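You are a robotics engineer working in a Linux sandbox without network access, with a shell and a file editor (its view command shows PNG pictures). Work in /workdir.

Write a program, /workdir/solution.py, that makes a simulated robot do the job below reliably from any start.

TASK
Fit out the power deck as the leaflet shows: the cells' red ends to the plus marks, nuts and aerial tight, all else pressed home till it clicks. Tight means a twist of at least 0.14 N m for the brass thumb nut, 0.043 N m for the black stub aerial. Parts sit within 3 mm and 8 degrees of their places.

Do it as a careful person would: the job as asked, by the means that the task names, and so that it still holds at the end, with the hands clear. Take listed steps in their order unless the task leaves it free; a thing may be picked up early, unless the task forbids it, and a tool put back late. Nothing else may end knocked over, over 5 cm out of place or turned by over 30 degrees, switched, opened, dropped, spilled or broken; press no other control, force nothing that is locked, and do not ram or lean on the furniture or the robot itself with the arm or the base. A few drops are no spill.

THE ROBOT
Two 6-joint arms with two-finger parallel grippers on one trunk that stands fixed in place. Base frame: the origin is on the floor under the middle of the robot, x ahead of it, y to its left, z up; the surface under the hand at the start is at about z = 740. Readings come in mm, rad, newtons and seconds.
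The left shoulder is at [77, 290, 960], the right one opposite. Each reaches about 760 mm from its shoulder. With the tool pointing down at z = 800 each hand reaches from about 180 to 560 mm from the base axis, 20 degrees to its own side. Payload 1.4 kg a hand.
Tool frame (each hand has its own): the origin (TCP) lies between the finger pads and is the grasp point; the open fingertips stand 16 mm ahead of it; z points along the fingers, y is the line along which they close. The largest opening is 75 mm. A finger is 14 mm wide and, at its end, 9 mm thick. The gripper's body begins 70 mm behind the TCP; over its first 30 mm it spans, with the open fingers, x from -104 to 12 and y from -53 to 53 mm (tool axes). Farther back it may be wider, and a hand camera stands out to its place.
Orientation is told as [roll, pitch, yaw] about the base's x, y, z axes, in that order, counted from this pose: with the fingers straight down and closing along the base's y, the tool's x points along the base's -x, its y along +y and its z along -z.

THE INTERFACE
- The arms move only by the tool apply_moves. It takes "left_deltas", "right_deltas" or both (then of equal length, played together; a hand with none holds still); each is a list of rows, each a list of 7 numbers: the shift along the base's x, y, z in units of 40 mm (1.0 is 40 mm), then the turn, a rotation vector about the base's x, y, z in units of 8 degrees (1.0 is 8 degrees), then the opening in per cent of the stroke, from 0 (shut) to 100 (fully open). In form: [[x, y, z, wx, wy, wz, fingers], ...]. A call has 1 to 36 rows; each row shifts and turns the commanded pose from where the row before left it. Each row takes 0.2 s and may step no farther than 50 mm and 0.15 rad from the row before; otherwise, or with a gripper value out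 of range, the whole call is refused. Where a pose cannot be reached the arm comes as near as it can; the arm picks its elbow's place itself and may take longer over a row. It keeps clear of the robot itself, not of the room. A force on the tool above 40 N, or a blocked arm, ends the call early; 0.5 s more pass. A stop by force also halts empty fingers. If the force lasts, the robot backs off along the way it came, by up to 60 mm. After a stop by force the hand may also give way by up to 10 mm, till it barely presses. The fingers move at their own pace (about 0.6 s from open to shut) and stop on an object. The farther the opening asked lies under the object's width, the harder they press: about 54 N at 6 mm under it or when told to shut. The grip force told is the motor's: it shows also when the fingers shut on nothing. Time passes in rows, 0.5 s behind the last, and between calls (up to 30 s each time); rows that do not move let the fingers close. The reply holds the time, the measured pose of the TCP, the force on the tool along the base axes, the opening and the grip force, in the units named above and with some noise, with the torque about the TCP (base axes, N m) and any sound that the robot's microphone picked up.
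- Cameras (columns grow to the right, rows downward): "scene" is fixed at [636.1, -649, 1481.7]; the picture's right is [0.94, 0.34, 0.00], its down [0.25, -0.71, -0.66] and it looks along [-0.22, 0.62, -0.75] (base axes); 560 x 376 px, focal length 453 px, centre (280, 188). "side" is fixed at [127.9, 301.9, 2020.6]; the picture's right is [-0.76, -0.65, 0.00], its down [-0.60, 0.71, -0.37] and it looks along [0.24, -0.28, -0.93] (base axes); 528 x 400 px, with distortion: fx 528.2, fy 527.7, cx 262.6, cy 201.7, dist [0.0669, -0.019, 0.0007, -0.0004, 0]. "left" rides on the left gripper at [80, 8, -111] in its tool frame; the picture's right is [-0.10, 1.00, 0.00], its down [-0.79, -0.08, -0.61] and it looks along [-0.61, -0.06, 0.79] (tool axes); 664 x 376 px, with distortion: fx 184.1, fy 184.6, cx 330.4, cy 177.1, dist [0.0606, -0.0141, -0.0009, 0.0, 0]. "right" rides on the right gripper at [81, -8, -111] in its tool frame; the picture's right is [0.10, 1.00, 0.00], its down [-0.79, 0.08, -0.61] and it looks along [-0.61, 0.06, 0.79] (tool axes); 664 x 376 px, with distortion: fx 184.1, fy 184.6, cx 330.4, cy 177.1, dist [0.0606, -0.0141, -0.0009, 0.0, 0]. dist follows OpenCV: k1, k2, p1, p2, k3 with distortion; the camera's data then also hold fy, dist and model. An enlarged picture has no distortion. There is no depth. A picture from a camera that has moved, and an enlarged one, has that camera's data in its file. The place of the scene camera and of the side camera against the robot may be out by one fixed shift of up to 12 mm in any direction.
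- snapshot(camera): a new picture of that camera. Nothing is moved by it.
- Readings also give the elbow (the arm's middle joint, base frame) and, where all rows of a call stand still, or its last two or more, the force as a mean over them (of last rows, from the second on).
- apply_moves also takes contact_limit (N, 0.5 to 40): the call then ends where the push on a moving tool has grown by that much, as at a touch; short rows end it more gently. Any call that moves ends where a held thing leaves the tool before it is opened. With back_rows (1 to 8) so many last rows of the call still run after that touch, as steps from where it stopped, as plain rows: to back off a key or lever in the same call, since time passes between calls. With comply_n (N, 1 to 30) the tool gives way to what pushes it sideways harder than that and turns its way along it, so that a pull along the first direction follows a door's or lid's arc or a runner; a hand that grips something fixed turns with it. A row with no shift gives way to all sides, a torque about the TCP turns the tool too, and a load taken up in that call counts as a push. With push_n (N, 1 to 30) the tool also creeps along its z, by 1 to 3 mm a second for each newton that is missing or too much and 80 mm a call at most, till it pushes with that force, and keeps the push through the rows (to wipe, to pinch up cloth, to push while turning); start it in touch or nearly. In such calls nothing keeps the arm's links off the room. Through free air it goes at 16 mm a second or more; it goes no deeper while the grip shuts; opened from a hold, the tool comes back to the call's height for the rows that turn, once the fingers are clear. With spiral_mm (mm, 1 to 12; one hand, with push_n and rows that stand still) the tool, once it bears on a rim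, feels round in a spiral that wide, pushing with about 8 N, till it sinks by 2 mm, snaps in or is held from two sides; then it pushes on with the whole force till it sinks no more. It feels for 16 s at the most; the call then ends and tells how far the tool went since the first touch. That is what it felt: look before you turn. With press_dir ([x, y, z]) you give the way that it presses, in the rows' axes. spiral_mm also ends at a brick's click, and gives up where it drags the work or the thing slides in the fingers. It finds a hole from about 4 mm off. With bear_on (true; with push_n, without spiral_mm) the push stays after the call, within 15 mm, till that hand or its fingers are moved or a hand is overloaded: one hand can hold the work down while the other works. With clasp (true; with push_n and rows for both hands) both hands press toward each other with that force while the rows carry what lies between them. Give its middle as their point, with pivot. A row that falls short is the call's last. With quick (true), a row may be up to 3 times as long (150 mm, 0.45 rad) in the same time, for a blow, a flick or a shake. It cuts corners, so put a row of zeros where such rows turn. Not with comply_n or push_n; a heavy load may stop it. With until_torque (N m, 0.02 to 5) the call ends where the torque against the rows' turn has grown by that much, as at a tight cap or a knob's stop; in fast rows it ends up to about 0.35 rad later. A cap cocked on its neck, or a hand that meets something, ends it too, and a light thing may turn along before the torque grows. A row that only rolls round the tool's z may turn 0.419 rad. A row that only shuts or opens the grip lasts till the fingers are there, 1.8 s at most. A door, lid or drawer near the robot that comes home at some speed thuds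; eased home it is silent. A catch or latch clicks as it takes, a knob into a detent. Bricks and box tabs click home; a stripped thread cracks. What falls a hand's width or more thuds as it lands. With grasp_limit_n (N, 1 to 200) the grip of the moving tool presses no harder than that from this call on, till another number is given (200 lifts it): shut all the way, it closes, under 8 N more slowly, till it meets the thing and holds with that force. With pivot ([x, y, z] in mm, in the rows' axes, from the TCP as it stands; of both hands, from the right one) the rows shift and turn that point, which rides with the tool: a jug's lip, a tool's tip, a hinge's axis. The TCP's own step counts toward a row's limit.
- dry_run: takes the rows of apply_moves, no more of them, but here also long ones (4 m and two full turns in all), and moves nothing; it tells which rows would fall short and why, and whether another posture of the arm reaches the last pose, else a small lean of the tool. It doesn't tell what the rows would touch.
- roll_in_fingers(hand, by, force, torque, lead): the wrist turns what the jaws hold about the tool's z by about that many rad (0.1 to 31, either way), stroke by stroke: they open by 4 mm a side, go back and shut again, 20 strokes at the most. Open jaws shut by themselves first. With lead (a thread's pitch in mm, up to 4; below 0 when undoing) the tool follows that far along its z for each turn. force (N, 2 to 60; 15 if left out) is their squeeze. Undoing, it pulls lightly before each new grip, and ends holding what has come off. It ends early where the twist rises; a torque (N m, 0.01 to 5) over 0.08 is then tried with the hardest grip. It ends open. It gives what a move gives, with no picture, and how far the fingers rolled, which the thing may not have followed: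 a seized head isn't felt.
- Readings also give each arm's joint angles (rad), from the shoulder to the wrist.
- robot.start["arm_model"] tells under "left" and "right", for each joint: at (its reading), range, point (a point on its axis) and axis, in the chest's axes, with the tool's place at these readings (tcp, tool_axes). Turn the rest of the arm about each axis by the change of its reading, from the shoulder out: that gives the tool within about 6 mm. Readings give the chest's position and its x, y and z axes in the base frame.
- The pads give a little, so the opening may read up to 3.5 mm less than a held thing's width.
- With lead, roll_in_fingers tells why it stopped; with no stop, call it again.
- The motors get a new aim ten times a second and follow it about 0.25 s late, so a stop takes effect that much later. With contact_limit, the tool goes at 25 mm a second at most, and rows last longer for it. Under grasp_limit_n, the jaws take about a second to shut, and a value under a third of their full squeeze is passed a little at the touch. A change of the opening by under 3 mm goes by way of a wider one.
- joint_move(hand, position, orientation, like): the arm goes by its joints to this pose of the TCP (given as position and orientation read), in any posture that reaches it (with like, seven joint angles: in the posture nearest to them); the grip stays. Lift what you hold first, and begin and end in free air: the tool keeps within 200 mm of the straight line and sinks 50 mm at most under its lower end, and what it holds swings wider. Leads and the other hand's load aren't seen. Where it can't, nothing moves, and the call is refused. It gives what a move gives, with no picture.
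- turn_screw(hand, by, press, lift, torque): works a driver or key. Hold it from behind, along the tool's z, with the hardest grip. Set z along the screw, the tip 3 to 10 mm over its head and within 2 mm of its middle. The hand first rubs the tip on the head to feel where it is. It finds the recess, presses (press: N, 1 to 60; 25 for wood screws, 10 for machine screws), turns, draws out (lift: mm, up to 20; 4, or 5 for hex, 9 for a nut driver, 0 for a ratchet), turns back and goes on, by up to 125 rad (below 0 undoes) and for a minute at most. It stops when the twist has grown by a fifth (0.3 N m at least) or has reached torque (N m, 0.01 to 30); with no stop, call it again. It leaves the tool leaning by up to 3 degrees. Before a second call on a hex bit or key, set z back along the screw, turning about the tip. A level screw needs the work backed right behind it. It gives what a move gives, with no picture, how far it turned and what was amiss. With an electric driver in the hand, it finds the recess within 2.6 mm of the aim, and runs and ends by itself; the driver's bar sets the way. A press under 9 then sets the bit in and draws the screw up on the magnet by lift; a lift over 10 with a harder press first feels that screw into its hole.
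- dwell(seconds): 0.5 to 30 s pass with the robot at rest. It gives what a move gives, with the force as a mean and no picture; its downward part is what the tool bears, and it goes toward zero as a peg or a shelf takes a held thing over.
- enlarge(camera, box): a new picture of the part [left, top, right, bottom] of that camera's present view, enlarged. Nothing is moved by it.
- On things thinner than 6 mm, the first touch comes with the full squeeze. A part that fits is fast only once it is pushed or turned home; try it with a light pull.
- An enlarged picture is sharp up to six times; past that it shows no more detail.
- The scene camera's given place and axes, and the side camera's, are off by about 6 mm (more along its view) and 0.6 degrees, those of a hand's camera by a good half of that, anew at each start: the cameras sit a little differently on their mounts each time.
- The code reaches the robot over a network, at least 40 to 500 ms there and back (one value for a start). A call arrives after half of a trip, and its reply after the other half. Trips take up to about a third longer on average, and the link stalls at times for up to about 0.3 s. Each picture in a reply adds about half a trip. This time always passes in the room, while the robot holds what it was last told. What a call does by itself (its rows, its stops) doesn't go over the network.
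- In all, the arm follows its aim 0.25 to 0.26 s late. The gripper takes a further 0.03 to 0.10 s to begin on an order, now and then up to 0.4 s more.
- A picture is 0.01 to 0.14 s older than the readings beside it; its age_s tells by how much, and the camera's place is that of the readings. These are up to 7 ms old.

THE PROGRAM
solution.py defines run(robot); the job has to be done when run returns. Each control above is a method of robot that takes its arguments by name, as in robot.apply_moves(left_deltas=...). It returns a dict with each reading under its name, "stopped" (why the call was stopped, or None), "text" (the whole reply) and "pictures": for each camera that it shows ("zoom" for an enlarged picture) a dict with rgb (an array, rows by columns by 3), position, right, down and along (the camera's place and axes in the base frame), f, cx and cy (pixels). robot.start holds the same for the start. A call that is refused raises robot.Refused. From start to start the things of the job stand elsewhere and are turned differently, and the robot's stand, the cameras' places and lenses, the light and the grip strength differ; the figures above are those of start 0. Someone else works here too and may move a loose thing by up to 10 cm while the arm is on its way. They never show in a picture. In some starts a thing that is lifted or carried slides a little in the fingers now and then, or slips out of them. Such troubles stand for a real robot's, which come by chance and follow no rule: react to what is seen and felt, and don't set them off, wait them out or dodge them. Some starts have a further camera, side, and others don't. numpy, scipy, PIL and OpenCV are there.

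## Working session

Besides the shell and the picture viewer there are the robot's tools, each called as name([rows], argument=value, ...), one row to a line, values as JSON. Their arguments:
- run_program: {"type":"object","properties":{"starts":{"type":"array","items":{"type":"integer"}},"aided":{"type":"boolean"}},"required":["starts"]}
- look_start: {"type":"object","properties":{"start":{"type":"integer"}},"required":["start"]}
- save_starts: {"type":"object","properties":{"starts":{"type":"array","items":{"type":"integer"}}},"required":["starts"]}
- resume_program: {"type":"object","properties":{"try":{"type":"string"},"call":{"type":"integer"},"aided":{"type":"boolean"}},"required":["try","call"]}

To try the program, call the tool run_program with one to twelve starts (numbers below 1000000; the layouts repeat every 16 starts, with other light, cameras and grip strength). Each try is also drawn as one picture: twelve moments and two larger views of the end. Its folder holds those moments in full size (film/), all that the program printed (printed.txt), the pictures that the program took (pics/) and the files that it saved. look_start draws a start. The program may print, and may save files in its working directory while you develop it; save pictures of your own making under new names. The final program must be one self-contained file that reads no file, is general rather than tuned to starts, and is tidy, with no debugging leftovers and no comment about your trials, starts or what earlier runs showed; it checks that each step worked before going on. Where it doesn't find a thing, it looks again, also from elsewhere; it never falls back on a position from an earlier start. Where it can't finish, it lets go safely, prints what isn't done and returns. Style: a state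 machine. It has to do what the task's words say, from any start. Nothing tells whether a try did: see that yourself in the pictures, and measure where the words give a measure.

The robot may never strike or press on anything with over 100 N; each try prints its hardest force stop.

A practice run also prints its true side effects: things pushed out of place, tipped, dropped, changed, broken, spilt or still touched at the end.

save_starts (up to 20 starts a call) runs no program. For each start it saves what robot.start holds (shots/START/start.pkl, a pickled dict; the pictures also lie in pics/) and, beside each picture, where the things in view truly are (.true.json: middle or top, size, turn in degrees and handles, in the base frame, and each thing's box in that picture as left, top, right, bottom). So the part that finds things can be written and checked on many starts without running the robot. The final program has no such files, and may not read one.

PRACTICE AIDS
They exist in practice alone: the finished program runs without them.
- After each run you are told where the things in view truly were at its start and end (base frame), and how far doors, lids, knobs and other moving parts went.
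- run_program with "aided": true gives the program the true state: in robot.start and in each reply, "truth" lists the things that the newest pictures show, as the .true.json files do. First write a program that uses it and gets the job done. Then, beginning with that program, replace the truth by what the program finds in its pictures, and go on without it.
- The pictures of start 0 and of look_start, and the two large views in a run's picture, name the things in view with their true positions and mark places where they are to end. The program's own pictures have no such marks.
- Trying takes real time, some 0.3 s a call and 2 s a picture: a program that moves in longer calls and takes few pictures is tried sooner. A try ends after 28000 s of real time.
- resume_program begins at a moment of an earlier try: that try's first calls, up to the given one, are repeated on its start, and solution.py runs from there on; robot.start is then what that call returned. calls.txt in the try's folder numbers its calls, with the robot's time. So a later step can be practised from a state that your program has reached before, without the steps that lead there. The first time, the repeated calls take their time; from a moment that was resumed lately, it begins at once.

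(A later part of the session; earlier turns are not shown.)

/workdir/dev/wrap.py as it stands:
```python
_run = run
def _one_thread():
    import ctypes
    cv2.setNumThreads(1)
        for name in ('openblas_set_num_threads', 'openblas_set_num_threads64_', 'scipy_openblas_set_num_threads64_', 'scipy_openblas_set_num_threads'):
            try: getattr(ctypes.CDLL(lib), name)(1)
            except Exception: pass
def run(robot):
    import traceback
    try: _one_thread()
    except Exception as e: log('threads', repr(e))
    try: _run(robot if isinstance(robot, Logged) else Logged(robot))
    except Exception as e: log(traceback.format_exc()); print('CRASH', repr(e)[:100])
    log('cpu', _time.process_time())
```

```bash
cd /workdir && sed -n 1,360p src/k_job.py
```

```text
# ---------------------------------------------------------------------------
# The job, as a state machine: each state is a method that returns the next
# ---------------------------------------------------------------------------

TIME_LIMIT = 6000
MOST_TRIES, MOST_TROUBLES = 14, 60
PIVOT_GRIP, STROKE_GRIP = 2.5, 30


class Progress:
    """How far the work on one part has come, and what has been tried."""

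    def __init__(self, seats, clicks):
        self.kind, self.seats, self.clicks_before = seats[0].kind, seats, clicks
        self.mishaps, self.misses, self.probe = [], [], np.zeros(2)
        self.tries = self.stagings = self.searches = self.pushes = 0
        self.slant = self.rise = 0.0
        self.placed = self.tight = False


def next_probe(misses, sight):
    """The likeliest place for a part's guides, given where they were not. Pictures are least sure along their sight."""
    grid = np.moveaxis(np.mgrid[-12:13, -12:13] / 4, 0, -1)
    along, across = grid @ unit(sight[:2]), grid @ unit([-sight[1], sight[0]])
    belief = np.exp(-np.hypot(along, across / 0.65))
    for miss in misses:
        belief *= 1 - 0.9 * np.exp(-((grid - miss) ** 2).sum(2) ** 2)
    return grid[np.unravel_index(ndimage.gaussian_filter(belief, 2.0).argmax(), belief.shape)]


class Job:

    def __init__(self, robot):
        self.ear = Ear()
        self.hands = [Hand(robot, side, self.ear) for side in ('left', 'right')]
        self.postures = [(kind, kind.usual) for kind in (*KINDS, STAND)]
        self.bench = self.part = self.thing = self.move = self.focus = self.sought = self.failure = None
        self.troubles, self.suspects = 0, []

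    # ----- what several states need -----

    @property
    def able_hands(self):
        return [hand for hand in self.hands if hand.deck_sightings > 2]

    @property
    def empty_seats(self):
        return [seat for seat in SEATS if not self.bench or seat not in self.bench.fitted]

    @property
    def clicked(self):
        """Whether the present part has clicked, with no pop since."""
        return self.ear.last_click > self.part.clicks_before

    def planner(self, thing, least_room=0.3):
        return Planner(self.bench, self.able_hands, thing, self.part.seats, self.part.mishaps, least_room)

    def travel(self, hand, target):
        """Bring a hand to a pose by a safe way, once the other is out of the way."""
        for other in self.hands:
            if other is not hand and norm(other.tool[:3, 3] - other.home[:3, 3]) > 40:
                other.swing(*route(other, self.bench.obstacles(), other.home))
        try:
            hand.swing(*route(hand, self.bench.obstacles(), target))
        except Trouble:
            hand.model.barred += [] if hand.held else [target]
            raise

    def look_at(self, point, slant=0.0):
        """Observe the bench round a point with the hand that sees it best, if there is a place to look from."""
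        obstacles = self.bench.obstacles()
        options = [(*viewpoint(hand, obstacles, point, slant), hand) for hand in self.able_hands]
        _, tool, hand = min(options, key=lambda option: option[0] + 60 * (norm(option[2].tool - option[2].home) < 40))
        if tool is not None:
            hand.opening = 12
            self.travel(hand, tool)
            self.bench.observe(hand, point, [(kind, posture) for kind, posture in self.postures if self.bench.loose_count(kind)])

    def widen_search(self, kind):
        """From now on look for parts of this kind however they may lie."""
        self.postures += [(kind, posture) for posture in kind.postures if (kind, posture) not in self.postures]

    def spot_deck(self, hand):
        """Search what a hand's camera shows for the deck; its pose, or None."""
        picture, rough = hand.look(apply(hand.tool, [-45, 0, 220]), 950), []
        cues = Cues(picture, 3, 10, picture.covered(hand.blockers()))
        for pixel in np.mgrid[30:picture.size[0]:60, 30:picture.size[1]:60].reshape(2, -1).T:
            place = ground(picture, hand.camera, pixel)
            if place[0] > 200 and min(norm((place - other.kinematics.foot)[:2]) for other in self.hands) < 540:
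                rough.append(DECK.usual.match(cues, hand.camera, pixel))
        for score, where in sorted(rough, key=lambda match: -match[0])[:2]:
            if score:
                picture = hand.look(where[:3, 3], 500)
                guesses = [inv(hand.camera) @ where @ pose(turn=rot_z(flip)) for flip in (0, math.pi)]
                fits = [locate(picture, DECK.shape, guess, np.linalg.inv(spread(guess, 15, [3, 3, 5])), hand.blockers())
                        for guess in guesses]
                worse, fit = sorted(fits, key=lambda fit: fit.score)
                log('deck', hand.side, worse.score, fit.score, fit.count)  # dev
                if fit.score > max(0.62, worse.score + 0.08) and fit.count > 300:
                    deck = level(hand.camera @ fit.pose, DECK_Z)
                    hand.model.learn(hand.q, hand.sense, deck, fit.pose, fit.doubt(0.25, 0.08))
                    return deck
        return None

    def measure_held(self, doubt, toward=(0, 0, 0), guesses=()):
        """Measure the held part between the fingers, and the hand against the deck; start from the best of some guesses."""
        hand, load = self.move.hand, self.move.hand.held
        view = self.bench.view(hand, apply(hand.tool, load.middle) + toward, 75 + 1.2 * load.kind.radius, deck_hides=False)
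        tool = hand.tool

        def match_at(where, doubt, search):
            lever = motion_at((tool @ where)[:3, 3] - apply(tool, [0, 0, 10]))
            covariance = np.linalg.inv(spread(tool, [doubt, 0.4, doubt], [1, (3 if load.kind.fold else 1.2) * doubt, 1]))
            return Match(view, Thing(load.kind, tool @ where, lever @ covariance @ lever.T), search=search)

        if guesses: log('guesses', [(round(slant_of(inv(g)) / DEG), round(float(match_at(g, 1, False).agreement), 2)) for g in guesses])  # dev
        load.pose = max(guesses, key=lambda guess: match_at(guess, 1, False).fit.support, default=load.pose)
        for doubt in (doubt, 6):
            match = match_at(load.pose, doubt, True)
            if load.kind in FUSES:
                # Seen end on, a fuse's top face fits about as well at any slant.
                slants = [turned_about([0, 0, load.kind.top], rot_y(slant * DEG)) for slant in range(-30, 31, 6)]
                match = max((match_at(inv(tool) @ match.thing.pose @ slant, 1, False) for slant in slants), key=lambda m: m.fit.support)
            log('held', match.agreement, match.fit.score, difference(load.pose, inv(tool) @ match.thing.pose) / [1, 1, 1, DEG, DEG, DEG], hand.gap, load.gauged)  # dev
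            if match.agreement > 0.4:
                load.update(inv(tool) @ match.thing.pose, hand.model.mount)
                break

    def has_slid(self):
        slid = untwist(self.move.hand.held.pose @ self.move.grasp.held)
        return norm(slid[:3]) > 4 or norm(slid[3:]) > 6 * DEG

    def offset(self):
        """How far the held part is from its goal."""
        return difference(self.move.goal, self.move.hand.tool @ self.move.hand.held.pose)

    def tool_for(self, shift):
        """The tool's pose that holds the part at its goal, shifted by so much."""
        return shifted(self.move.goal, shift) @ inv(self.move.hand.held.pose)

    def gauge_at(self, height):
        """Take in that the held part touches something at this height above its goal."""
        hand = self.move.hand
        log('  gauge', self.offset()[:3] @ self.bench.deck[:3, :3], height, hand.force)  # dev
        hand.held.pose = inv(hand.tool) @ at_height(hand.tool @ hand.held.pose, hand.camera, self.move.goal[2, 3] + height)
        hand.held.gauged = True

    def let_go(self, thing, extra=0.0):
        """Take the load off, open the fingers till they are free, and lift them clear of a thing."""
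        hand = self.move.hand
        hand.line(hand.tool)
        width, hand.held = hand.held.width if hand.held else hand.gap, None
        hand.grip(width + 2 * RELEASE_PLAY + extra)
        for _ in range(3):
            if hand.squeeze > 1.5 and hand.gap > hand.opening - 1:
                log('  wedged', hand.gap, hand.opening, hand.squeeze)  # dev
                hand.grip(hand.gap + 4)
        top = apply(thing.pose, thing.kind.shape.corners)[:, 2].max()
        hand.shift([0, 0, max(15, top + 10 - apply(hand.tool, [0, 0, 16])[2])], pace=8)

    # ----- states that get to know the bench -----

    def find_deck(self):
        for azimuth in (None, 0.6, 0.0, -0.6, 1.0):
            for hand in sorted(self.hands, key=lambda hand: abs(hand.tool[1, 3])):
                if azimuth is not None:
                    facing = pose(hand.kinematics.foot, rot_z(-azimuth * np.sign(hand.kinematics.foot[1])))
                    hand.swing(facing @ pose([290, 0, 990], TOOL_DOWN))
                deck = self.spot_deck(hand)
                if deck is not None:
                    self.bench = Bench(deck)
                    return self.calibrate
                if azimuth is not None:
                    hand.swing(hand.home)
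        return self.give_up('the deck was not found')

    def calibrate(self):
        """Let each arm learn its errors from pictures of its own fingers and of the deck."""
        bench = self.bench
        for hand in (hand for hand in self.hands if hand.deck_sightings < 8):
            for opening in (46, 26):
                hand.grip(opening)
                hand.sight(hand.look(apply(hand.tool, [0, 0, 10]), 80), fingertips(hand.gap), np.eye(4), on_tool=True)
            poses = calibration_poses(hand, bench)
            for _ in range(14):
                poses = [tool for tool in poses if hand.model.margin(tool) > 0.1]
                if not poses or hand.deck_sightings >= 8:
                    break
                gains = [information_gain(hand, bench.deck, tool) - 0.002 * norm((tool - hand.tool)[:3, 3]) for tool in poses]
                self.travel(hand, poses.pop(int(np.argmax(gains))))
                picture = hand.look(bench.deck[:3, 3], 340)
                if hand.sight(picture, bench.assembly, bench.deck, hand.blockers()):
                    hand.balance = hand.balance * white_balance(picture, DECK.shape, inv(hand.camera) @ bench.deck) ** 0.6
            log('errors', hand.side, len(poses), hand.balance, hand.model.errors / np.where(hand.model.SPREAD > 1, 1, DEG))  # dev
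        if not self.able_hands:
            return self.give_up('the cameras could not be set by the deck')
        self.focus, self.sought = bench.deck[:3, 3], {kind: bench.loose_count(kind) for kind in KINDS}
        return self.survey

    def survey(self):
        """Look over the bench, outward from the focus, till what is sought is found."""
        bench = self.bench
        missing = [kind for kind in self.sought if sum(t.quality > SURE for t in bench.loose(kind)) < self.sought[kind]]
        if not missing or self.failure:
            return self.choose
        for thing in (t for kind in missing for t in bench.loose(kind) if t.quality <= SURE and not t.examined):
            thing.examined = True
            self.look_at(thing.middle)
            return self.survey
        distance = np.linalg.norm(bench.places - bench.deck[:3, 3], axis=2)
        reach = np.min([np.linalg.norm((bench.places - hand.kinematics.foot)[..., :2], axis=2) for hand in self.hands], 0)
        wanted = ndimage.binary_opening(~bench.seen & (distance < 500) & (reach < 680) & (bench.places[..., 0] > 180), np.ones((3, 3)))
        if not wanted.any():
            return self.choose
        worth = wanted * np.exp(-np.linalg.norm(bench.places - self.focus, axis=2) / 120)
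        worth = ndimage.gaussian_filter(worth, (16, 8), mode='constant')
        best = np.unravel_index(worth.argmax(), worth.shape)
        self.look_at(bench.places[best], self.part.slant if self.part else 0.0)
        if (bench.seen & wanted).sum() < 100:
            bench.seen[max(best[0] - 25, 0):best[0] + 26, max(best[1] - 15, 0):best[1] + 16] = True
        return self.survey

    def search(self):
        """Start a new survey for a part that is not where it was thought to be, each time from another side."""
        part = self.part
        part.searches += 1
        if part.searches > 5:
            return self.give_up(f'the {part.kind.name} was not found')
        self.widen_search(part.kind)
        self.sought, part.slant = {part.kind: 1}, (0.0, 0.6, -0.6)[(part.searches - 1) % 3]
        self.bench.seen[:] = False
        return self.survey

    # ----- states that fetch a part -----

    def choose(self):
        """Take the leaflet's next part, and have a fresh look at where it lies."""
        self.move, seats = None, self.empty_seats
        if not seats or self.failure:
            return self.finish
        if max(hand.time for hand in self.hands) > TIME_LIMIT:
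            return self.give_up('the time is up')
        part = self.part = self.part or Progress([seat for seat in seats if seat.kind is seats[0].kind], self.ear.clicks)
        things = self.bench.loose(part.kind)
        if not things:
            return self.search
        self.focus = things[0].middle
        self.look_at(self.focus, part.slant)
        things = [thing for thing in self.bench.loose(part.kind) if thing.quality > (SURE if part.searches < 2 else 0.4)]
        if not things:
            return self.search
        self.thing = min(things, key=lambda thing: norm(thing.middle - self.focus))
        self.thing.pose = self.thing.settled().pose
        return self.plan

    def plan(self):
        part = self.part
        part.tries += 1
        if part.tries > MOST_TRIES:
            return self.give_up(f'the {part.kind.name} would not go in')
        for least_room in (0.3, -1.5):
            planner = self.planner(self.thing, least_room)
            self.move = planner.first_move(planner.picks(), 2.0 * part.stagings)
            if self.move:
                m = self.move; log('plan', part.kind.name, m.hand.side, 'tilt', m.grasp.tilt / DEG, 'cost', m.cost, 'seat', m.seat and m.seat.pose[:3, 3], 'width', m.grasp.width, untwist(inv(m.grasp.tool))[:3], least_room)  # dev
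                return self.approach
        log('no plan', part.kind.name, untwist(self.thing.pose))  # dev
        part.tries += 2
        part.slant = 0.6 if part.slant <= 0 else -0.6
        return self.choose

    def approach(self):
        """Bring the open fingers near the part and measure it from there."""
        bench, move, hand, thing = self.bench, self.move, self.move.hand, self.thing
        hand.opening = move.grasp.opening
        self.travel(hand, move.start @ move.grasp.tool @ pose([0, 0, -34]))
        view = bench.view(hand, thing.middle, 70 + 2 * thing.kind.radius)
        others = [other.blocker(view.camera) for other in bench.things if other is not thing and other.near(thing, 20)]
        expected = Thing(thing.kind, move.start)
        match = Match(view, expected, others, search=True)
        log('close', match.agreement, match.fit.score, difference(move.start, match.thing.pose) / [1, 1, 1, DEG, DEG, DEG], 'lowest', thing.kind.lowest(match.thing.pose) - TABLE_Z)  # dev
        other_way = Match(view, expected.flipped(), others, search=True) if match.agreement < 0.7 else match
        if other_way.agreement > max(0.5, match.agreement + 0.1):
            thing.pose = other_way.thing.settled().pose
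            return self.plan
        if match.agreement < 0.35:
            self.part.mishaps.append((hand, move.start @ move.grasp.tool))
            bench.doubted.append(thing)
            return self.choose
        thing.pose = move.start = match.thing.settled().pose
        for seat, symmetry in itertools.product(self.part.seats, thing.kind.symmetries):
            offset = difference(bench.goal(seat) @ symmetry, thing.pose)
            if norm(offset[:2]) < 2 and offset[2] < thing.kind.entry and norm(offset[3:]) < 9 * DEG and self.part.pushes < 3:
                move.goal, move.seat, self.part.placed = bench.goal(seat) @ symmetry, seat, True
                bench.things.remove(thing)
                return self.inspect
        return self.pick

    def pick(self):
        move, hand, grasp = self.move, self.move.hand, self.move.grasp
        target = move.start @ grasp.tool
        foot = self.part.kind.lowest(move.start)
        spare = apply(target, gripper(grasp.opening).corners)[:, 2].min() - foot
        by_touch = spare < 3 and foot < TABLE_Z + 5
        hand.settle(target @ pose([0, 0, -14]), within=0.8)
        met = hand.advance(shifted(target, [0, 0, 2 * by_touch]), target[:3, 2], 4)
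        if by_touch and not met:
            met = hand.advance(shifted(target, [0, 0, -spare - 3]))
        if met:
            hand.line(shifted(hand.tool, [0, 0, 0.5]))
        miss = apply(inv(target), hand.tool[:3, 3])
        if miss[2] > -4:
            hand.grip(0)
        log('pick', 'miss', miss, 'touch', by_touch, met, 'gap', hand.gap, hand.force)  # dev
        if not grasp.width - 4.5 < hand.gap < grasp.width + 2:
            self.part.mishaps.append((hand, target))
            hand.grip(grasp.opening)
            hand.line(target @ pose([0, 0, -34]))
            return self.choose
        hand.held = Load(self.part.kind, shifted(inv(grasp.held), -miss * [1, 0, not met]), grasp.width)
        self.bench.things.remove(self.thing)
        self.part.pushes = 0
        hand.shift([0, 0, 25])
        return self.carry

    def carry(self):
        move, hand, part = self.move, self.move.hand, self.part
        if move.stroke:
            return self.pivot
        if move.seat is None:
            self.travel(hand, self.tool_for([0, 0, 18]))
            return self.put_down
        part.misses, part.probe, part.clicks_before = [], np.zeros(2), self.ear.clicks
        self.travel(hand, self.tool_for(self.bench.beside(move.seat) + [0, 0, part.kind.entry + 14]))
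        return self.gauge if part.kind.thread else self.align

    def replan(self):
        """Decide anew what to do with the part in the hand, as it now lies between the fingers."""
        hand, load, part = self.move.hand, self.move.hand.held, self.part
        planner = self.planner(Thing(load.kind, hand.tool @ load.pose), -1.8)
        picks = [Move(0.0, hand, Grasp(inv(load.pose), inv(load.pose), load.width, load.width, load.tilt, 0.0))]
        part.tries += 0.5
        move = planner.first_move(picks, 3 + 2.0 * part.stagings) if part.tries < MOST_TRIES and not self.failure else None
        move = move or planner.riddance(picks)
        if move is None:
            return self.set_down
        log('replan', 'tilt', move.grasp.tilt / DEG, 'cost', move.cost, move.seat and move.seat.pose[:3, 3], bool(move.stroke))  # dev
        self.move = move
        return self.carry

    def pivot(self):
        """Stand a fuse up between the fingers: hold it lightly and push its blades against a wall."""
        hand, load, stroke = self.move.hand, self.move.hand.held, self.move.stroke
        out, along = stroke.wall[:3, :2].T
        self.travel(hand, shifted(stroke.tools[0], 5 * out + [0, 0, 12]))
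        self.measure_held(2)
        if self.has_slid():
            return self.replan
```

```bash
cd /workdir && sed -n 361,710p src/k_job.py
```

```text
        before = inv(load.pose)
        stroke = Stroke(stroke.wall, stroke.lean, before)
        log('pivot', 'wall', apply(inv(self.bench.deck), stroke.wall[:3, 3]), 'lean', stroke.lean / DEG, 'slant', slant_of(before) / DEG, 'by', stroke.angle / DEG, 'hinge', hinge(before), apply(load.pose, hinge(before)))  # dev
        hand.settle(shifted(stroke.tools[0], 2 * out), within=0.8)
        hand.grip(0, squeeze=PIVOT_GRIP)
        arc = np.array([tool[:3, 3] for tool in stroke.tools])
        for _ in range(18):
            here = hand.tool[:3, 3]
            short = (here - arc[-1]) @ out
            rise = np.interp(1.2 - here @ out, -arc @ out, arc[:, 2]) - here[2]
            log('   stroke', 'short', short, 'rise', rise, 'F', hand.force @ stroke.wall[:3, :3], 'lag', hand.lag[:3] @ stroke.wall[:3, :3], hand.gap, hand.squeeze)  # dev
            if short < 0.4 or hand.lag[:3] @ out < -12:
                break
            hand.shift(-out * min(2, short + 0.5) + 0.4 * along * ((arc[0] - here) @ along) + [0, 0, 0.8 * rise])
        hand.line(shifted(hand.tool, 5 * out + [0, 0, 2]))
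        hand.grip(0)
        self.measure_held(1.5, guesses=[inv(pivoted(before, by)) for by in np.arange(0, stroke.angle + 0.3, 0.14)])
        log('   now slant', slant_of(inv(load.pose)) / DEG, 'tip', load.pose[:3, 3], 'tilt', math.acos((hand.tool @ load.pose)[2, 2]) / DEG)  # dev
        return self.replan

    def put_down(self):
        """Put the part on the table, to take it up again in a better grip."""
        hand = self.move.hand
        self.measure_held(2)
        hand.line(self.tool_for([0, 0, 6]))
        return self.set_down

    def set_down(self):
        """Lower the part till it touches something, and let it go."""
        hand = self.move.hand
        thing = Thing(hand.held.kind, hand.tool @ hand.held.pose)
        hand.advance(shifted(hand.tool, [0, 0, TABLE_Z - 5 - thing.kind.lowest(thing.pose)]))
        thing.pose = hand.tool @ hand.held.pose
        log('down', thing.kind.lowest(thing.pose) - TABLE_Z)  # dev
        self.let_go(thing, 2)
        self.bench.things.append(thing)
        self.widen_search(thing.kind)
        self.part.stagings += 1
        return self.choose

    # ----- states that fit a part -----

    def gauge(self):
        """Touch down beside the stud, to learn how far the part stands out of the fingers."""
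        hand, part = self.move.hand, self.part
        beside = self.bench.beside(self.move.seat)
        self.measure_held(2, 8 * DOWN)
        if self.has_slid():
            return self.replan
        hand.settle(self.tool_for(beside + [0, 0, part.kind.entry + 3]), within=1.0)
        hand.advance(self.tool_for(beside + 7 * DOWN), step=2.5)
        hand.bear(4.5)
        self.measure_held(1, 5 * DOWN)
        if hand.force[2] > 2.5 and abs(self.offset()[2]) < 5.5:
            self.gauge_at(0)
        hand.line(self.tool_for(beside + [0, 0, part.kind.entry + 5]))
        if hand.held.gauged:
            hand.settle(self.tool_for([0, 0, part.kind.entry + 5]), within=1.0)
        return self.align

    def align(self):
        """Bring the part squarely over its seat, by what the camera shows of both."""
        hand, kind = self.move.hand, self.part.kind
        above = [*self.part.probe, kind.entry + 5]
        for doubt in (2, 1, 1):
            self.measure_held(doubt, 8 * DOWN)
            if self.has_slid() or (kind.thread and not hand.held.gauged):
                return self.replan
            miss = self.offset() - [*above, 0, 0, 0]
            log('align', miss / [1, 1, 1, DEG, DEG, DEG], self.part.probe)  # dev
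            if norm(miss[:2]) < 1.0 and abs(miss[2]) < 3 and norm(miss[3:]) < min(2 * DEG, 0.6 / kind.radius):
                break
            hand.settle(self.tool_for(above), within=0.8)
        return self.insert

    def insert(self):
        """Lower the part into its guides."""
        hand, kind = self.move.hand, self.part.kind
        if kind.thread:
            hand.grip(0, squeeze=kind.thread.starting_grip)
        hand.advance(self.tool_for([*self.part.probe, -2]), step=2.5)
        if kind.thread:
            hand.bear(4.5)
        elif self.offset()[2] > kind.caught and not self.clicked:
            hand.press(8)
        log('  at', self.offset()[:3] @ self.bench.deck[:3, :3], self.offset()[3:] @ self.bench.deck[:3, :3] / DEG, 'F', hand.force, 'lag', hand.lag[:3])  # dev
        if self.offset()[2] > kind.caught and not self.clicked:
            return self.feel
        self.part.placed = True
        hand.shift(-0.7 * hand.lag[:3] * [1, 1, 0])
        return self.start_thread if kind.thread else self.press

    def feel(self):
        """The part has landed on the rim of its guides: note where, lift it, and choose where to try next."""
        move, hand, part, kind = self.move, self.move.hand, self.part, self.part.kind
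        self.measure_held(1, 5 * DOWN)
        if abs(self.offset()[2] - kind.entry) < 2 and not hand.held.gauged:
            self.gauge_at(kind.entry)
        part.misses.append(self.offset()[:2])
        pops, touch = self.ear.pops, hand.tool
        if kind.thread:
            hand.line(shifted(touch, [0, 0, 4]))
            if self.ear.pops > pops or self.bench.raised(hand, move.goal[:3, 3]) > 1.8:
                log('  caught after all')  # dev
                part.placed = True
                hand.line(touch)
                return self.start_thread
        hand.line(shifted(touch, [0, 0, max(5, kind.entry + 5 - difference(move.goal, touch @ hand.held.pose)[2])]))
        if len(part.misses) > 7:
            part.tries += 2
            part.mishaps.append((hand, touch))
            hand.held.gauged = False
            return self.replan
        part.probe = next_probe(part.misses, move.goal[:3, 3] - hand.camera[:3, 3])
        hand.settle(self.tool_for([*part.probe, kind.entry + 5]), within=0.8)
        return self.align

    def press(self):
        """Push the part home, still holding it."""
        hand = self.move.hand
        if self.part.kind.clicks and not self.clicked:
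            hand.press(20)
        if hand.force[2] < 5:
            hand.bear(7)
        log('  pressed', self.clicked, self.offset()[2], hand.force)  # dev
        return self.release

    def release(self):
        self.let_go(Thing(self.part.kind, self.move.goal), 2 * bool(self.part.kind.thread))
        return self.inspect

    def inspect(self):
        """Look at the part on its seat, and go on by what shows."""
        bench, move, part, kind = self.bench, self.move, self.part, self.part.kind
        view = bench.view(move.hand, apply(move.goal, kind.middle), 75 + 1.2 * kind.radius, deck_hides=False)
        covariance = np.linalg.inv(spread(np.eye(4), [0.5, 0.5, 2], 2))
        match = max((Match(view, Thing(kind, shifted(move.goal, [0, 0, rise]), covariance),
                           [(bench.assembly, inv(view.camera) @ bench.deck, -0.3)], search=True)
                     for rise in (0, 4)), key=lambda match: match.agreement)
        offset = difference(move.goal, match.thing.pose)
        log('  result', kind.name, match.agreement, offset[:3] @ bench.deck[:3, :3], offset[3:] / DEG, self.clicked or part.tight)  # dev
        there = match.agreement > 0.3 and norm(offset[:2]) < 2.5 and offset[2] < kind.entry + 3
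        part.rise = offset[2] * there
        if kind.thread:
            home = part.tight and part.rise < 3
        elif kind.clicks:
            home = (self.clicked and part.rise < 2.5) or (there and part.pushes > 1 and part.rise < 2)
        else:
            home = there and part.rise < 2 and norm(offset[3:5]) < 1.5 * DEG
        if home:
            return self.seated
        if not there:
            return self.lost
        part.pushes += 1
        if kind.thread:
            return self.screw if part.pushes < 5 else self.give_up(f'the {kind.name} would not tighten')
        if part.pushes < 4:
            return self.push_home
        self.thing, part.placed = match.thing, False
        bench.things.append(self.thing)
        return self.plan

    def push_home(self):
        """Press on top of the part with the shut fingers."""
        move, kind = self.move, self.part.kind
        planner = self.planner(Thing(kind, move.goal), -1.0)
        top = apply(move.goal, kind.button) + [0, 0, self.part.rise]
        tools = [pose(top, rot_z(yaw_of(move.goal) + yaw) @ rot_y(tilt) @ TOOL_DOWN) @ pose([0, 0, -16])
                 for yaw in np.arange(8) * math.pi / 4 for tilt in (0, -0.2, 0.2)]
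        costs = [(planner.cost(hand, shifted(tool, 2 * DOWN), 0) + 30 * (1 + tool[2, 2]) + apart(tool, hand.tool) / 300, hand, tool)
                 for hand in self.able_hands for tool in tools]
        cost, hand, tool = min(costs, key=lambda option: option[0])
        if cost == math.inf:
            self.part.pushes += 1
            return self.inspect
        move.hand, hand.opening = hand, 8
        self.travel(hand, shifted(tool, [0, 0, 12]))
        hand.grip(0)
        hand.settle(shifted(tool, [0, 0, 4]), within=1.0)
        hand.advance(shifted(tool, 8 * DOWN))
        hand.press(30)
        log('  pushed', self.clicked, hand.force)  # dev
        hand.line(shifted(hand.tool, [0, 0, 14]))
        hand.grip(8 if self.suspects else 34)
        return self.inspect

    def turning(self, hand, tool):
        """Poses of the tool round the seat's axis, counterclockwise, as far to both sides as the hand has room to go."""
        obstacles, shape = self.bench.obstacles(), gripper(round(self.part.kind.thread.width + 7))
        sides = []
        for sign in (-1, 1):
            tools = (turned_about(self.move.goal[:3, 3], rot_z(sign * 0.14 * k)) @ tool for k in range(sign > 0, 24))
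            sides.append(list(itertools.takewhile(
                lambda other: hand.model.margin(other) > 0.12 and obstacles.clearance(shape, other)[0] > 0.3, tools)))
        return sides[0][::-1] + sides[1]

    def start_thread(self):
        """Turn the part back while bearing on it, so that the threads meet squarely, then give it a first stroke."""
        hand = self.move.hand
        start = shifted(hand.tool, [*-self.offset()[:2], -1.5])
        tools = self.turning(hand, start)
        here = min(range(len(tools)), key=lambda k: apart(tools[k], start), default=0)
        log('  span', len(tools), here)  # dev
        hand.follow([hand.joints(tool) for tool in tools[here:] + tools[::-1]])
        log('  first', self.offset()[:3], hand.force, hand.torque)  # dev
        return self.release

    def screw(self):
        """Run the part down its thread, stroke by stroke, till it resists."""
        move, kind = self.move, self.part.kind
        grips = [pose(move.goal[:3, 3] + [0, 0, kind.floor + 17.5], rot_z(yaw) @ TOOL_DOWN) for yaw in (0, 0.8, -0.8)]
        tools, hand = max(((self.turning(hand, grip), hand) for hand in self.able_hands for grip in grips),
                          key=lambda option: min(len(option[0]), 22) + 3 * (option[1] is move.hand))
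        if len(tools) < 4:
            return self.give_up(f'there is no room to turn the {kind.name}')
        move.hand, hand.opening = hand, kind.thread.width + 7
        first = min(range(len(tools)), key=lambda k: abs(k - len(tools) / 2))
        self.travel(hand, shifted(tools[first], [0, 0, max(14, kind.top - kind.floor + 10)]))
        self.bench.view(hand, move.goal[:3, 3], 110)
        hand.settle(tools[first], within=1.0)
        twists = []
        for stroke in range(math.ceil(55 / (0.14 * len(tools)))):
            if not self.wind_back(tools[1 if stroke else first:], STROKE_GRIP):
                break
            hand.follow([hand.joints(shifted(tool, 2 * DOWN)) for tool in tools[-2::-1]])
            twists.append(hand.twist)
            idle = min(np.median(twists), 0.08)
            log('  stroke', stroke, len(tools), 'twist %.3f' % hand.twist, 'T', hand.torque, 'F', hand.force, hand.lag[:3], hand.gap)  # dev
            if hand.torque[2] > 0.14 or hand.twist > idle + 0.1:
                self.part.tight = self.tighten(tools, idle)
                if self.part.tight:
                    break
        return self.release

    def wind_back(self, tools, squeeze):
        """Open the fingers, turn them back and grip anew. Tells whether the part is between them."""
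        hand, width = self.move.hand, self.part.kind.thread.width
        hand.grip(width + 7)
        hand.follow([hand.joints(tool) for tool in tools])
        hand.grip(0, squeeze=squeeze)
        return abs(hand.gap - width) < 4

    def tighten(self, tools, idle):
        """Grip the part hard and turn it on in small steps. Tells whether it took well over the twist asked for."""
        hand, thread, twists = self.move.hand, self.part.kind.thread, [0.0, 0.0]
        self.wind_back(tools[1:], thread.final_grip)
        for tool in tools[-2::-1]:
            hand.follow([hand.joints(shifted(tool, DOWN))])
            twists.append((hand.twist - idle + hand.torque[2] - 0.04) / 2)
            log('  tighten', 'twist %.3f' % hand.twist, twists[-1], 'T', hand.torque, 'F', hand.force)  # dev
            if min(twists[-2:]) > 1.4 * thread.tight + 0.08:
                break
        return sorted(twists)[-2] > 1.15 * thread.tight + 0.04

    def seated(self):
        """Note the part as fitted. After a pop that no click has made good, its neighbours need another look."""
        bench, move, ear = self.bench, self.move, self.ear
        bench.set_fitted(move.seat, move.goal)
        if move.seat.kind in (BOARD, NUT):
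            bench.measure_board(move.hand)
        clipped = [seat for seat in bench.fitted if seat.kind.clicks]
        if ear.clicks - ear.pops >= len(clipped):
            self.suspects = []
        elif ear.popped_at is not None:
            clipped.sort(key=lambda seat: norm((bench.goal(seat)[:3, 3] - ear.popped_at)[:2]))
            self.suspects = [seat for seat in clipped if seat is not move.seat][:3]
        self.part = ear.popped_at = None
        return self.review if self.suspects else self.choose

    def review(self):
        """Press a part that may have come loose once more."""
        seat = self.suspects.pop(0)
        self.part = Progress([seat], self.ear.clicks)
        self.part.placed, self.part.pushes = True, 2
        self.move = Move(0.0, self.move.hand, goal=self.bench.deck @ self.bench.fitted[seat], seat=seat)
        self.bench.set_fitted(seat, None)
        log('review', seat.kind.name)  # dev
        return self.push_home

    # ----- states for when something has gone wrong, and the end -----

    def lost(self):
        """Search for a part that has left the hand or its seat, outward from the hand."""
        part = self.part
        part.placed, part.tight, part.tries = False, False, part.tries + 1
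        self.widen_search(part.kind)
        self.focus, self.sought = np.r_[self.move.hand.tool[:2, 3], TABLE_Z], {part.kind: self.bench.loose_count(part.kind)}
        self.bench.seen[:], self.move = False, None
        return self.survey

    def recover(self, trouble):
        """Get clear after a stop or a slip, and take the work up again from how things now are."""
        self.troubles += 1
        log('TROUBLE', repr(trouble))  # dev
        if self.troubles > MOST_TROUBLES:
            return self.give_up(str(trouble)) if self.troubles < MOST_TROUBLES + 5 else None
        if self.failure and not self.bench:
            return None
        if self.part is None or self.move is None:
            return self.find_deck if self.bench is None else self.calibrate if self.sought is None else self.survey
        hand, load = self.move.hand, self.move.hand.held
        if self.part.placed:
            return self.release
        self.part.mishaps.append((hand, hand.tool))
        if load and hand.gap < load.width - 5:
            hand.held = None
        elif not load and hand.opening < hand.gap - 1:
            hand.grip(hand.gap + 7)
        raised = lifted(hand, hand.tool, 25, 0)
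        if hand.model.margin(raised) > 0:
            hand.line(raised)
        if hand.held:
            hand.grip(0)
            load.gauged = False
            self.measure_held(4)
            return self.replan
        return self.lost if load else self.choose

    def give_up(self, why):
        """Note why the job cannot be finished; the next state lets go of what is held."""
        self.failure = self.failure or why
        hand = self.move and self.move.hand
        return self.finish if not (hand and hand.held) else self.release if self.part.placed else self.replan

    def finish(self):
        """Take the hands clear of the work."""
        for hand in self.hands if self.bench else ():
            hand.swing(*route(hand, self.bench.obstacles(), hand.home))


def run(robot):
    job = Job(robot)
    state = job.find_deck
    while state:
        try:
            state = state()
        except (Trouble, robot.Refused, ArithmeticError, ValueError) as trouble:
            state = functools.partial(job.recover, trouble)
    if job.empty_seats:
        print(f'Stopped: {job.failure}. Not fitted:', ', '.join(seat.kind.name for seat in job.empty_seats))
    else:
        print('The power deck is fitted out.')
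```

```bash
cd /workdir && cat dev/pv.py dev/hf.py dev/st.py dev/t3.py dev/var.py dev/mk.sh; ls runs | tail -20
```

```text
# strokes: planned and true outcome
import sys; sys.path.insert(0,'/workdir/dev')
from data import *
for run in sys.argv[2:]:
    cs=calls(run); L=[re.sub(r'[\[\]]',' ',l).split() for l in open(f'/workdir/runs/{run}/dbg.txt')]; n=0; name=''
    for i,w in enumerate(L):
        if len(w)>3 and w[1]=='plan': name=w[2]; n=0
        if len(w)>2 and w[1]=='pivot':
            n+=1
            if n>int(sys.argv[1]): continue
            j=next((j for j in range(i+1,len(L)) if L[j][1] in('now','TROUBLE','pivot')),None)
            if j is None or L[j][1]!='now': print(run,w[0],'aborted'); continue
            S=[x for x in L[i:j] if x[1]=='stroke']; T=lambda k:[(t['tilt'],t['foot_top_z'][0]) for t in cs[int(k)][3].get('truth',[]) if name+' fuse' in t['name']]
            f=lambda x:'%.0f'%float(x)
            print(run[-2:],w[0],name,'wall',f(w[3]),f(w[4]),f(w[5]),'lean',f(w[7]),'slant',f(w[9]),'by',f(w[11]),'| true',T(w[0]),'->',T(L[j][0]),'est',f(L[j][3]),f(L[j][-1]),'| short',S[-1][3],'F',max(float(s[7]) for s in S),'lag',min(float(s[11]) for s in S),'grip',S[-1][-1])
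# replays measure_held on the saved pictures of held parts: python3 dev/hf.py word run...
exec(open('/workdir/dev/st.py').read()); VERBOSE=False; cv2.setNumThreads(1)
import os; SUP=float(os.environ.get('SUP',.4)); RND=float(os.environ.get('RND',.6))
for K,c in zip(FUSES,(RED,BLUE)): K.shape=Shape([box(0,0,5.4,18.9,7.5,19.9,c,RND)]+fuse_solids(c)[1:],.8)
def held_cases(run,word):
    cs=calls(run); S=states(run); L=open(f'/workdir/runs/{run}/dbg.txt').read().split('\n'); seen=set()
    for l in L:
        w=l.split()
        if len(w)>1 and w[1]=='held' and int(w[0]) not in seen:
            k=int(w[0]); seen.add(k); s=[s for s in S if s[0]<k][-1]
            if not s[2] or word not in s[2]: continue
            job=_load(None,s[3])[0]; h=job.move.hand
            for c in cs[s[0]+1:k]:
                if c[1]!='enlarge': h.note(c[3])
            p=picture_at(run,k,h.balance); h.look=lambda *a,p=p:p
            tr=[t for t in cs[k][3]['truth'] if s[2] in t['name']]
            after=any(x.startswith(f'{k} guesses') for x in L)
            yield k,s[1],job,h,tr,after,cs[k][3]['truth']
if __name__=='__main__':
  for run in sys.argv[2:]:
    out=[]
    for k,state,job,h,tr,after,_ in held_cases(run,sys.argv[1]):
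        before=inv(h.held.pose)
        job.measure_held(1.5 if after else 2,guesses=[inv(pivoted(before,by)) for by in np.arange(0,job.move.stroke.angle+.3,.14)] if after else ())
        tilt=math.acos((h.tool@h.held.pose)[2,2])/DEG
        if tr: out.append('%d%s:%.0f/%s%s'%(k,'*'*after,tilt,tr[0]['tilt'],' !!' if abs(tilt-tr[0]['tilt'])>4 else ''))
    print(run,sum('!!' in o for o in out),'of',len(out),' '.join(o for o in out if '!!' in o))
import sys,glob,pickle; sys.path.insert(0,'/workdir/dev')
from data import *
for f in sorted(glob.glob('/workdir/src/[a-z]_*.py')): exec(compile(open(f).read(),f,'exec'))
exec(open('/workdir/dev/log.py').read()); exec(open('/workdir/dev/x_run.py').read())
def log(*a):
    if VERBOSE and not (isinstance(a[0],str) and a[0]=='sight'): print(*a)
VERBOSE=True
def states(run):
    out=[]
    with open(f'/workdir/runs/{run}/states.pkl','rb') as f:
        while True:
            try: out.append(pickle.load(f))
            except EOFError: break
    return out
def job_at(run,call,name=None):
    s=[s for s in states(run) if s[0]<=call and name in (None,s[1])][-1]; print('state',s[:3])
    return _load(None,s[3])[0]
def picture_at(run,n,balance=1.0,P={}):
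    if run not in P: P[run]=pictures(run)
    m=dict(P[run][n]['meta']); m['rgb']=rgb(P[run][n]); return Picture(m,balance)
def overlay(p,items,name='/workdir/pics/m.png',scale=1.5):
    im=cv2.resize(p.rgb.clip(0,255).astype(np.uint8),None,fx=scale,fy=scale,interpolation=cv2.INTER_CUBIC)
    for k,(shape,where) in enumerate(items):
        o=Outline(p,shape,where)
        if len(o):
            for x,y in (o.project(where)[1]+.5)*scale: cv2.circle(im,(int(x),int(y)),0,[(255,0,255),(0,255,0),(255,255,0)][k%3],1)
    if name: cv2.imwrite(name,im[:,:,::-1])
    return im
# experiment: subsets and variants by start number, skip a part on failure, time limit
import re as _re
def setup(self, robot):
    global START, T0, ONLY, SKIPPED, LIMIT, TRIES
    START=int(_re.findall(r'start(\d+)',_os.getcwd())[-1]) if 'start' in _os.getcwd() else int(_re.findall(r'(\d+)',_os.getcwd())[-1])
    T0=_time.time(); SKIPPED=[]; ONLY=KINDS; LIMIT=3300; TRIES=6
    variant(START); log('variant',START,_os.getcwd(),[k.name for k in ONLY],PIVOT_GRIP,AERIAL.thread.starting_grip)
Job.setup=setup
Job.empty_seats=property(lambda j:[s for s in SEATS if (not j.bench or s not in j.bench.fitted) and s.kind in ONLY and s not in SKIPPED and _time.time()-T0<LIMIT])
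def give_up(self,why):
    log('GIVE UP',why); print('skip:',why)
    if self.part is None or len(SKIPPED)>4: return None
    for h in self.hands:
        if h.held: h.held=None; h.grip(h.gap+8); h.shift([0,0,30])
    SKIPPED.append(self.part.seats[0]); self.part=self.move=None; self.troubles=0
    return self.choose
Job.give_up=give_up
def _limited(f,test):
    def g(self):
        if test(self.part) or _time.time()-T0>LIMIT+200: return self.give_up('many tries')
        return f(self)
    g.__name__=f.__name__; return g
Job.plan=_limited(Job.plan,lambda p:p.tries>TRIES); Job.replan=_limited(Job.replan,lambda p:p.tries>TRIES+1); Job.search=_limited(Job.search,lambda p:p.searches>1)
_calibrate=Job.calibrate
def calibrate(self):
    state=_calibrate(self)
    if self.sought: self.sought={k:n for k,n in self.sought.items() if k in ONLY}
    return state
Job.calibrate=calibrate
def variant(n):
    global ONLY, PIVOT_GRIP, LIMIT
    LIMIT=1500
    if n in (81,83,85,88): ONLY=(BOARD,BLUE_FUSE,RED_FUSE); PIVOT_GRIP={81:2.5,83:1.5,85:4,88:2.5}[n]
    else: ONLY=(BOARD,NUT,RECEIVER,AERIAL) if n in (80,82) else (RECEIVER,LINK,AERIAL); AERIAL.thread.starting_grip={80:8,82:4,86:8,92:20}[n]
#!/bin/bash
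# mk.sh [dev files...] : build solution.py from src (+ dev wrappers)
cd /workdir; cat src/[a-z]_*.py > solution.py; if [ $# -gt 0 ]; then cat dev/log.py "$@" >> solution.py; fi; python3 -m py_compile solution.py && wc -l solution.py
018_start68
018_start69
018_start70
018_start72
018_start73
018_start76
018_start77
018_start78
019_start80
019_start81
019_start82
019_start83
019_start85
019_start86
019_start88
019_start92
020_start101
020_start104
020_start97
020_start98
```

```bash
cd /workdir && cat dev/x_run.py dev/wrap.py dev/fake.py dev/sum.py dev/ed.py
```

```text
# dev driver: logs states, keeps a pickled job for resume_program
import io as _io, os as _os, zlib as _zlib, base64 as _b64
_SEATS = list(SEATS)
class _P(_pickle.Pickler):
    def persistent_id(s, o):
        if isinstance(o, Logged): return ('robot',)
        if isinstance(o, Kind): return ('kind', o.name)
        if isinstance(o, Shape): return ('shape',)
        if isinstance(o, Seat): return ('seat', _SEATS.index(o))
        if isinstance(o, Posture): return ('none',)
        if isinstance(o, type) and o.__module__ == __name__: return ('class', o.__name__)
        if isinstance(o, np.ndarray) and o.dtype == np.uint8 and o.ndim == 3: return ('zeros', o.shape)
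    def reducer_override(s, o):
        return NotImplemented
def _dump(job, state):
    b = _io.BytesIO(); places = job.bench.places; job.bench.places = None
    _P(b).dump((job, state.__name__)); job.bench.places = places
    with open('states.pkl', 'ab') as f: _pickle.dump((_R[0].n - 1, state.__name__, job.part and job.part.kind.name, _zlib.compress(b.getvalue())), f)
def _load(robot, blob):
    kinds = {k.name: k for k in globals().values() if isinstance(k, Kind)}
    class U(_pickle.Unpickler):
        def persistent_load(s, p):
            return robot if p[0] == 'robot' else _SEATS[p[1]] if p[0] == 'seat' else kinds[p[1]] if p[0] == 'kind' else globals()[p[1]] if p[0] == 'class' else np.zeros(p[1], np.uint8) if p[0] == 'zeros' else None
    job, name = U(_io.BytesIO(_zlib.decompress(blob))).load()
    job.bench.places = Bench(job.bench.deck).places; job.bench.set_fitted(None, None)
    fresh = Job.__new__(Job); fresh.__dict__.update(_fresh(robot, job)); fresh.__dict__.update({k: v for k, v in job.__dict__.items() if k != 'postures'})
    return fresh, name
def _fresh(robot, job):
    global Hand
    H = Hand; Hand = lambda *a: None
    try: return Job(robot).__dict__
    finally: Hand = H
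RESUME = None
def _begin(robot):
    if RESUME is None:
        job = Job(robot); return job, job.find_deck
    job, name = _load(robot, _b64.b64decode(RESUME)); return job, getattr(job, name)
def BIAS(grasp): return 0.0
def run(robot):
    job, state = _begin(robot)
    if hasattr(job, 'setup'): job.setup(robot)
    while state:
        name = getattr(state, '__name__', 'recover')
        if job.bench and name not in ('survey', 'recover'): _dump(job, state)
        if name == 'choose': log('== choose  t', max(h.time for h in job.hands), 'cpu', round(_time.process_time()))
        try: state = state()
        except (Trouble, robot.Refused) as trouble: state = functools.partial(job.recover, trouble)
        except Exception as e:
            import traceback; log(traceback.format_exc()); print('CRASH', repr(e)[:80]); job.troubles += 10; state = functools.partial(job.recover, e)
    log('END', job.failure, [s.kind.name for s in job.empty_seats], 'ear', job.ear.clicks, job.ear.pops); print('END', job.failure, len(job.empty_seats))
_run = run
def _one_thread():
    import ctypes
    cv2.setNumThreads(1)
        for name in ('openblas_set_num_threads', 'openblas_set_num_threads64_', 'scipy_openblas_set_num_threads64_', 'scipy_openblas_set_num_threads'):
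            try: getattr(ctypes.CDLL(lib), name)(1)
            except Exception: pass
def run(robot):
    import traceback
    try: _one_thread()
    except Exception as e: log('threads', repr(e))
    try: _run(robot if isinstance(robot, Logged) else Logged(robot))
    except Exception as e: log(traceback.format_exc()); print('CRASH', repr(e)[:100])
    log('cpu', _time.process_time())
# logic test without the simulator: the world is as the program believes it
import sys,os; os.makedirs('/tmp/fake',exist_ok=True)
exec(open('/workdir/dev/st.py').read()); import json,time
LAY={int(k):v for k,v in json.load(open('/workdir/dev/layouts.json')).items()}
DK={n:(380,40,-90) for n in range(16)}; DK.update({0:(380,-60,-90),6:(330,-110,-90),9:(380,-110,-90),12:(346,262,-45),**{k:(330,-10,-90) for k in (3,4,10,11,15)}})
NAMES={'green main board':BOARD,'brass thumb nut':NUT,'teal round cell':CELL,'orange cell clamp':CLAMP,'finned motor driver':DRIVER,'green charger module':CHARGER,'red fuse':RED_FUSE,'blue fuse':BLUE_FUSE,'black relay':RELAY,'grey radio receiver':RECEIVER,'black stub aerial':AERIAL,'yellow arming link':LINK}
OUT=[]
def log(*a):
    if a[0] in ('plan','replan','pivot','TROUBLE','no plan','  span') or os.environ.get('V'): OUT.append(' '.join(str(round(x,1)) if isinstance(x,float) else str(x) for x in a))
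class Fake:
    class Refused(Exception): pass
    def __init__(s,n):
        s.start=pickle.load(open(f'/workdir/shots/{n}/start.pkl','rb')); s.r={k:v for k,v in s.start.items() if k!='pictures'}; s.calls=s.rows=0; s.turned=0
        s.aim={h:tool_pose(s.r[h+'_position'],s.r[h+'_orientation']) for h in ('left','right')}
    def apply_moves(s,grasp_limit_n=None,**kw):
        (k,rows),=kw.items(); h=k[:-7]; hand=[x for x in s.job.hands if x.side==h][0]; job=s.job; s.calls+=1; s.rows+=len(rows); before=s.aim[h]
        for r in rows:
            assert norm(r[:3])*40<=50 and norm(r[3:6])*8*DEG<=.15,r
            s.aim[h]=moved(s.aim[h],np.r_[np.array(r[:3])*40,np.array(r[3:6])*8*DEG])
            if hand.kinematics.inverse(s.aim[h]) is None: OUT.append('UNREACHABLE ROW')
        p=s.aim[h].copy(); low=apply(p,gripper(20).corners)[:,2].min()-TABLE_Z; rep=dict(s.r,stopped=None,text=''); gap=rows[-1][6]*.75
        if hand.held:
            w=p@hand.held.pose; low=min(low,hand.held.kind.lowest(w)-TABLE_Z)
            if job.move.seat is not None and norm((w-job.move.goal)[:2,3])<4: low=min(low,(w-job.move.goal)[2,3]-(4.5 if hand.held.kind is NUT else 2.5)*bool(hand.held.kind.thread))
            if s.state=='gauge': low=min(low,(w-job.move.goal)[2,3])
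        if gap==0 and s.state!='push_home': gap=job.move.grasp.width-1
        s.r['t']+=1.2+.2*len(rows)
        push=max(0,-low); p[2,3]+=push*(1-.16*2.2); T=0.04
        if push>3 and hand.held and hand.held.kind.clicks and not job.clicked and job.move.seat: rep['heard']='snap'
        if s.state=='screw' and rows[-1][6]==0:
            s.turned-=sum(r[5] for r in rows)*8*DEG
            if s.turned>12: T=0.4 if s.turned>17 else .15; p=turned_about(p[:3,3],rot_z(T/10))@p
        elif s.state!='screw': s.turned=0
        s.r.update({h+'_position':p[:3,3].tolist(),h+'_orientation':Rotation.from_matrix(p[:3,:3]@TOOL_DOWN).as_euler('xyz').tolist(),h+'_finger_gap':gap,h+'_contact_force':[0,0,2.2*push],h+'_wrist_torque':[0,0,T]})
        rep.update(s.r); return rep
class V: camera=np.eye(4); blockers=[]
Bench.view=lambda s,hand,*a,**k:V; Bench.observe=Bench.measure_board=lambda *a:None
class Match:
    def __init__(s,view,thing,*a,**k):
        s.thing=Thing(thing.kind,thing.pose); s.agreement=s.score=.9; s.fit=s
        if JOB[0].move.stroke and JOB[0].move.hand.held and k.get('search') is False: s.agreement=-apart(thing.pose,JOB[0].move.hand.tool@inv(JOB[0].move.stroke.after))
JOB=[None]
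def world(n):
    r=Fake(n); job=JOB[0]=r.job=Job(r); x,y,a=DK[n]; b=job.bench=Bench(pose([x,y,749],rot_z(a*DEG))); L=apply(inv(b.deck),b.places)
    for h in job.hands: h.model.sightings=[(0,)]*(5 if n!=12 or h.side=='left' else 0)
    b.ceiling[(L[...,1]<280)&(L[...,1]>-140)&(L[...,0]>-310)&(L[...,0]<330)]=0; b.seen[:]=True
    for t in LAY[n]:
        if t['name'] in NAMES:
            K=NAMES[t['name']]; p=pose([*t['centre'][:2],TABLE_Z],rot_z(t['yaw']*DEG))@K.usual.rest
            if K is CELL: p[2,3]+=t['foot_top_z'][0]-740
            b.things.append(Thing(K,p)); b.ceiling[np.linalg.norm((b.places-t['centre'])[...,:2],axis=2)<K.radius+40]=0
    only=os.environ.get('ONLY')
    if only:
        first=min(i for i,s in enumerate(SEATS) if any(w in s.kind.name for w in only.split(',')))
        for s in SEATS[:first]: b.things.remove(b.loose(s.kind)[0]); b.set_fitted(s,b.goal(s))
        Job.empty_seats=property(lambda j:[s for s in SEATS if s not in j.bench.fitted and any(w in s.kind.name for w in only.split(','))])
    job.sought={}; return r,job
def go(r,job):
    state=job.choose
    while state:
        r.state=getattr(state,'__name__','recover')
        try: state=state()
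        except Trouble as e: OUT.append('in '+r.state); state=functools.partial(job.recover,e)
def brief():
    import re
    s=' | '.join(OUT); OUT.clear()
    s=re.sub(r'plan (?:\w+ )?(\w{3,4})\w* ([lr])\w+ tilt ([\d.]+) cost ([\d.]+) seat (None)?[^|]*',lambda m:'%s %s%.0f(%s)%s '%(m[1],m[2].upper(),float(m[3]),m[4],'>' if m[5] else ''),s)
    s=re.sub(r'pivot wall \[ *([-\d.]+) +([-\d.]+)[^]]*\] lean ([\d.]+) slant ([-\d.]+) by ([\d.]+)[^|]*',lambda m:'P%.0f,%.0f/%.0f/%.0f '%(float(m[1]),float(m[2]),float(m[3]),float(m[5])),s)
    s=re.sub(r'replan tilt ([\d.]+) cost ([\d.]+) (None)?[^|]*',lambda m:'r%.0f(%s)%s '%(float(m[1]),m[2],'>' if m[3] else ''),s)
    return re.sub(r'  span (\d+) \d+',r's\1',s).replace('| ','')
if __name__=='__main__':
  for n in map(int,sys.argv[1:]):
    r,job=world(n); t=time.time(); go(r,job); print(n,'\n'.join(OUT) if os.environ.get('V') else brief(),'calls',r.calls,'rows',r.rows,'t',round(r.r['t']),job.failure,len(job.empty_seats),'%.0fs'%(time.time()-t),flush=True)
import sys,re
for run in sys.argv[1:]:
    out=[];last=None
    for l in open(f'/workdir/runs/{run}/dbg.txt'):
        m=re.match(r'(\d+) +(.*)',l)
        if not m:
            if 'Error' in l: out.append(l.strip()[:80])
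            continue
        n,t=m[1],re.sub(' +',' ',m[2]); s=None
        if k:=re.match(r'plan (?:\w+ )?(\w{3,4})\w* ([lr])\w+ tilt ([\d.]+) cost ([\d.]+) seat (None)?',t): s='\n %s %s %s%.0f(%.1f)%s'%(n,k[1],k[2].upper(),float(k[3]),float(k[4]),'>' if k[5] else '')
        elif k:=re.match(r'replan tilt ([\d.]+) cost ([\d.]+) (None)?',t): s='%s:r%.0f%s'%(n,float(k[1]),'>' if k[3] else '')
        elif k:=re.match(r'result [a-z ]+([\d.]+) \[ ?(\S+) (\S+) (\S+) ?\] .* (\w+)$',t): s='%s:=%s/%.1f/%s'%(n,k[1],float(k[4]),k[5][0])
        elif t.startswith('said'): s='%s:%s'%(n,'LEFT' if 'left the tool' in t else 'STOP' if 'stopped' in t else t[5:].strip()[:12])
        elif t.startswith('TROUBLE'): s='T:'+t[17:30]
        elif t.startswith('GIVE'): s='%s:GIVEUP(%s)'%(n,t[8:28])
        elif t.startswith('pivot'): s=n+':P'
        elif t.startswith('no plan'): s=n+':noplan'
        elif t.startswith('observe'): s='o'
        elif t.startswith('stroke ') and 'twist' in t: s='s'
        elif t.startswith('tighten'): s='t'
        elif t.startswith('over'): s='v'
        elif t.startswith('pushed'): s=n+':push'
        elif t.startswith('at '): s='@'
        elif t.startswith('TIME'): s='TIME'
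        if s:
            if out and out[-1].split('*')[0]==s: out[-1]='%s*%d'%(s,int((out[-1].split('*')+[1])[1])+1)
            else: out.append(s)
    print('---',run,' '.join(out))
def sub(f,a,b,c=1):
    f='/workdir/'+f; s=open(f).read(); assert a in s,(f,a); open(f,'w').write(s.replace(a,b,c))
def between(f,a,b,new):
    f='/workdir/'+f; s=open(f).read(); i=s.index(a); j=s.index(b,i) if b else len(s); open(f,'w').write(s[:i]+new+s[j:])
```

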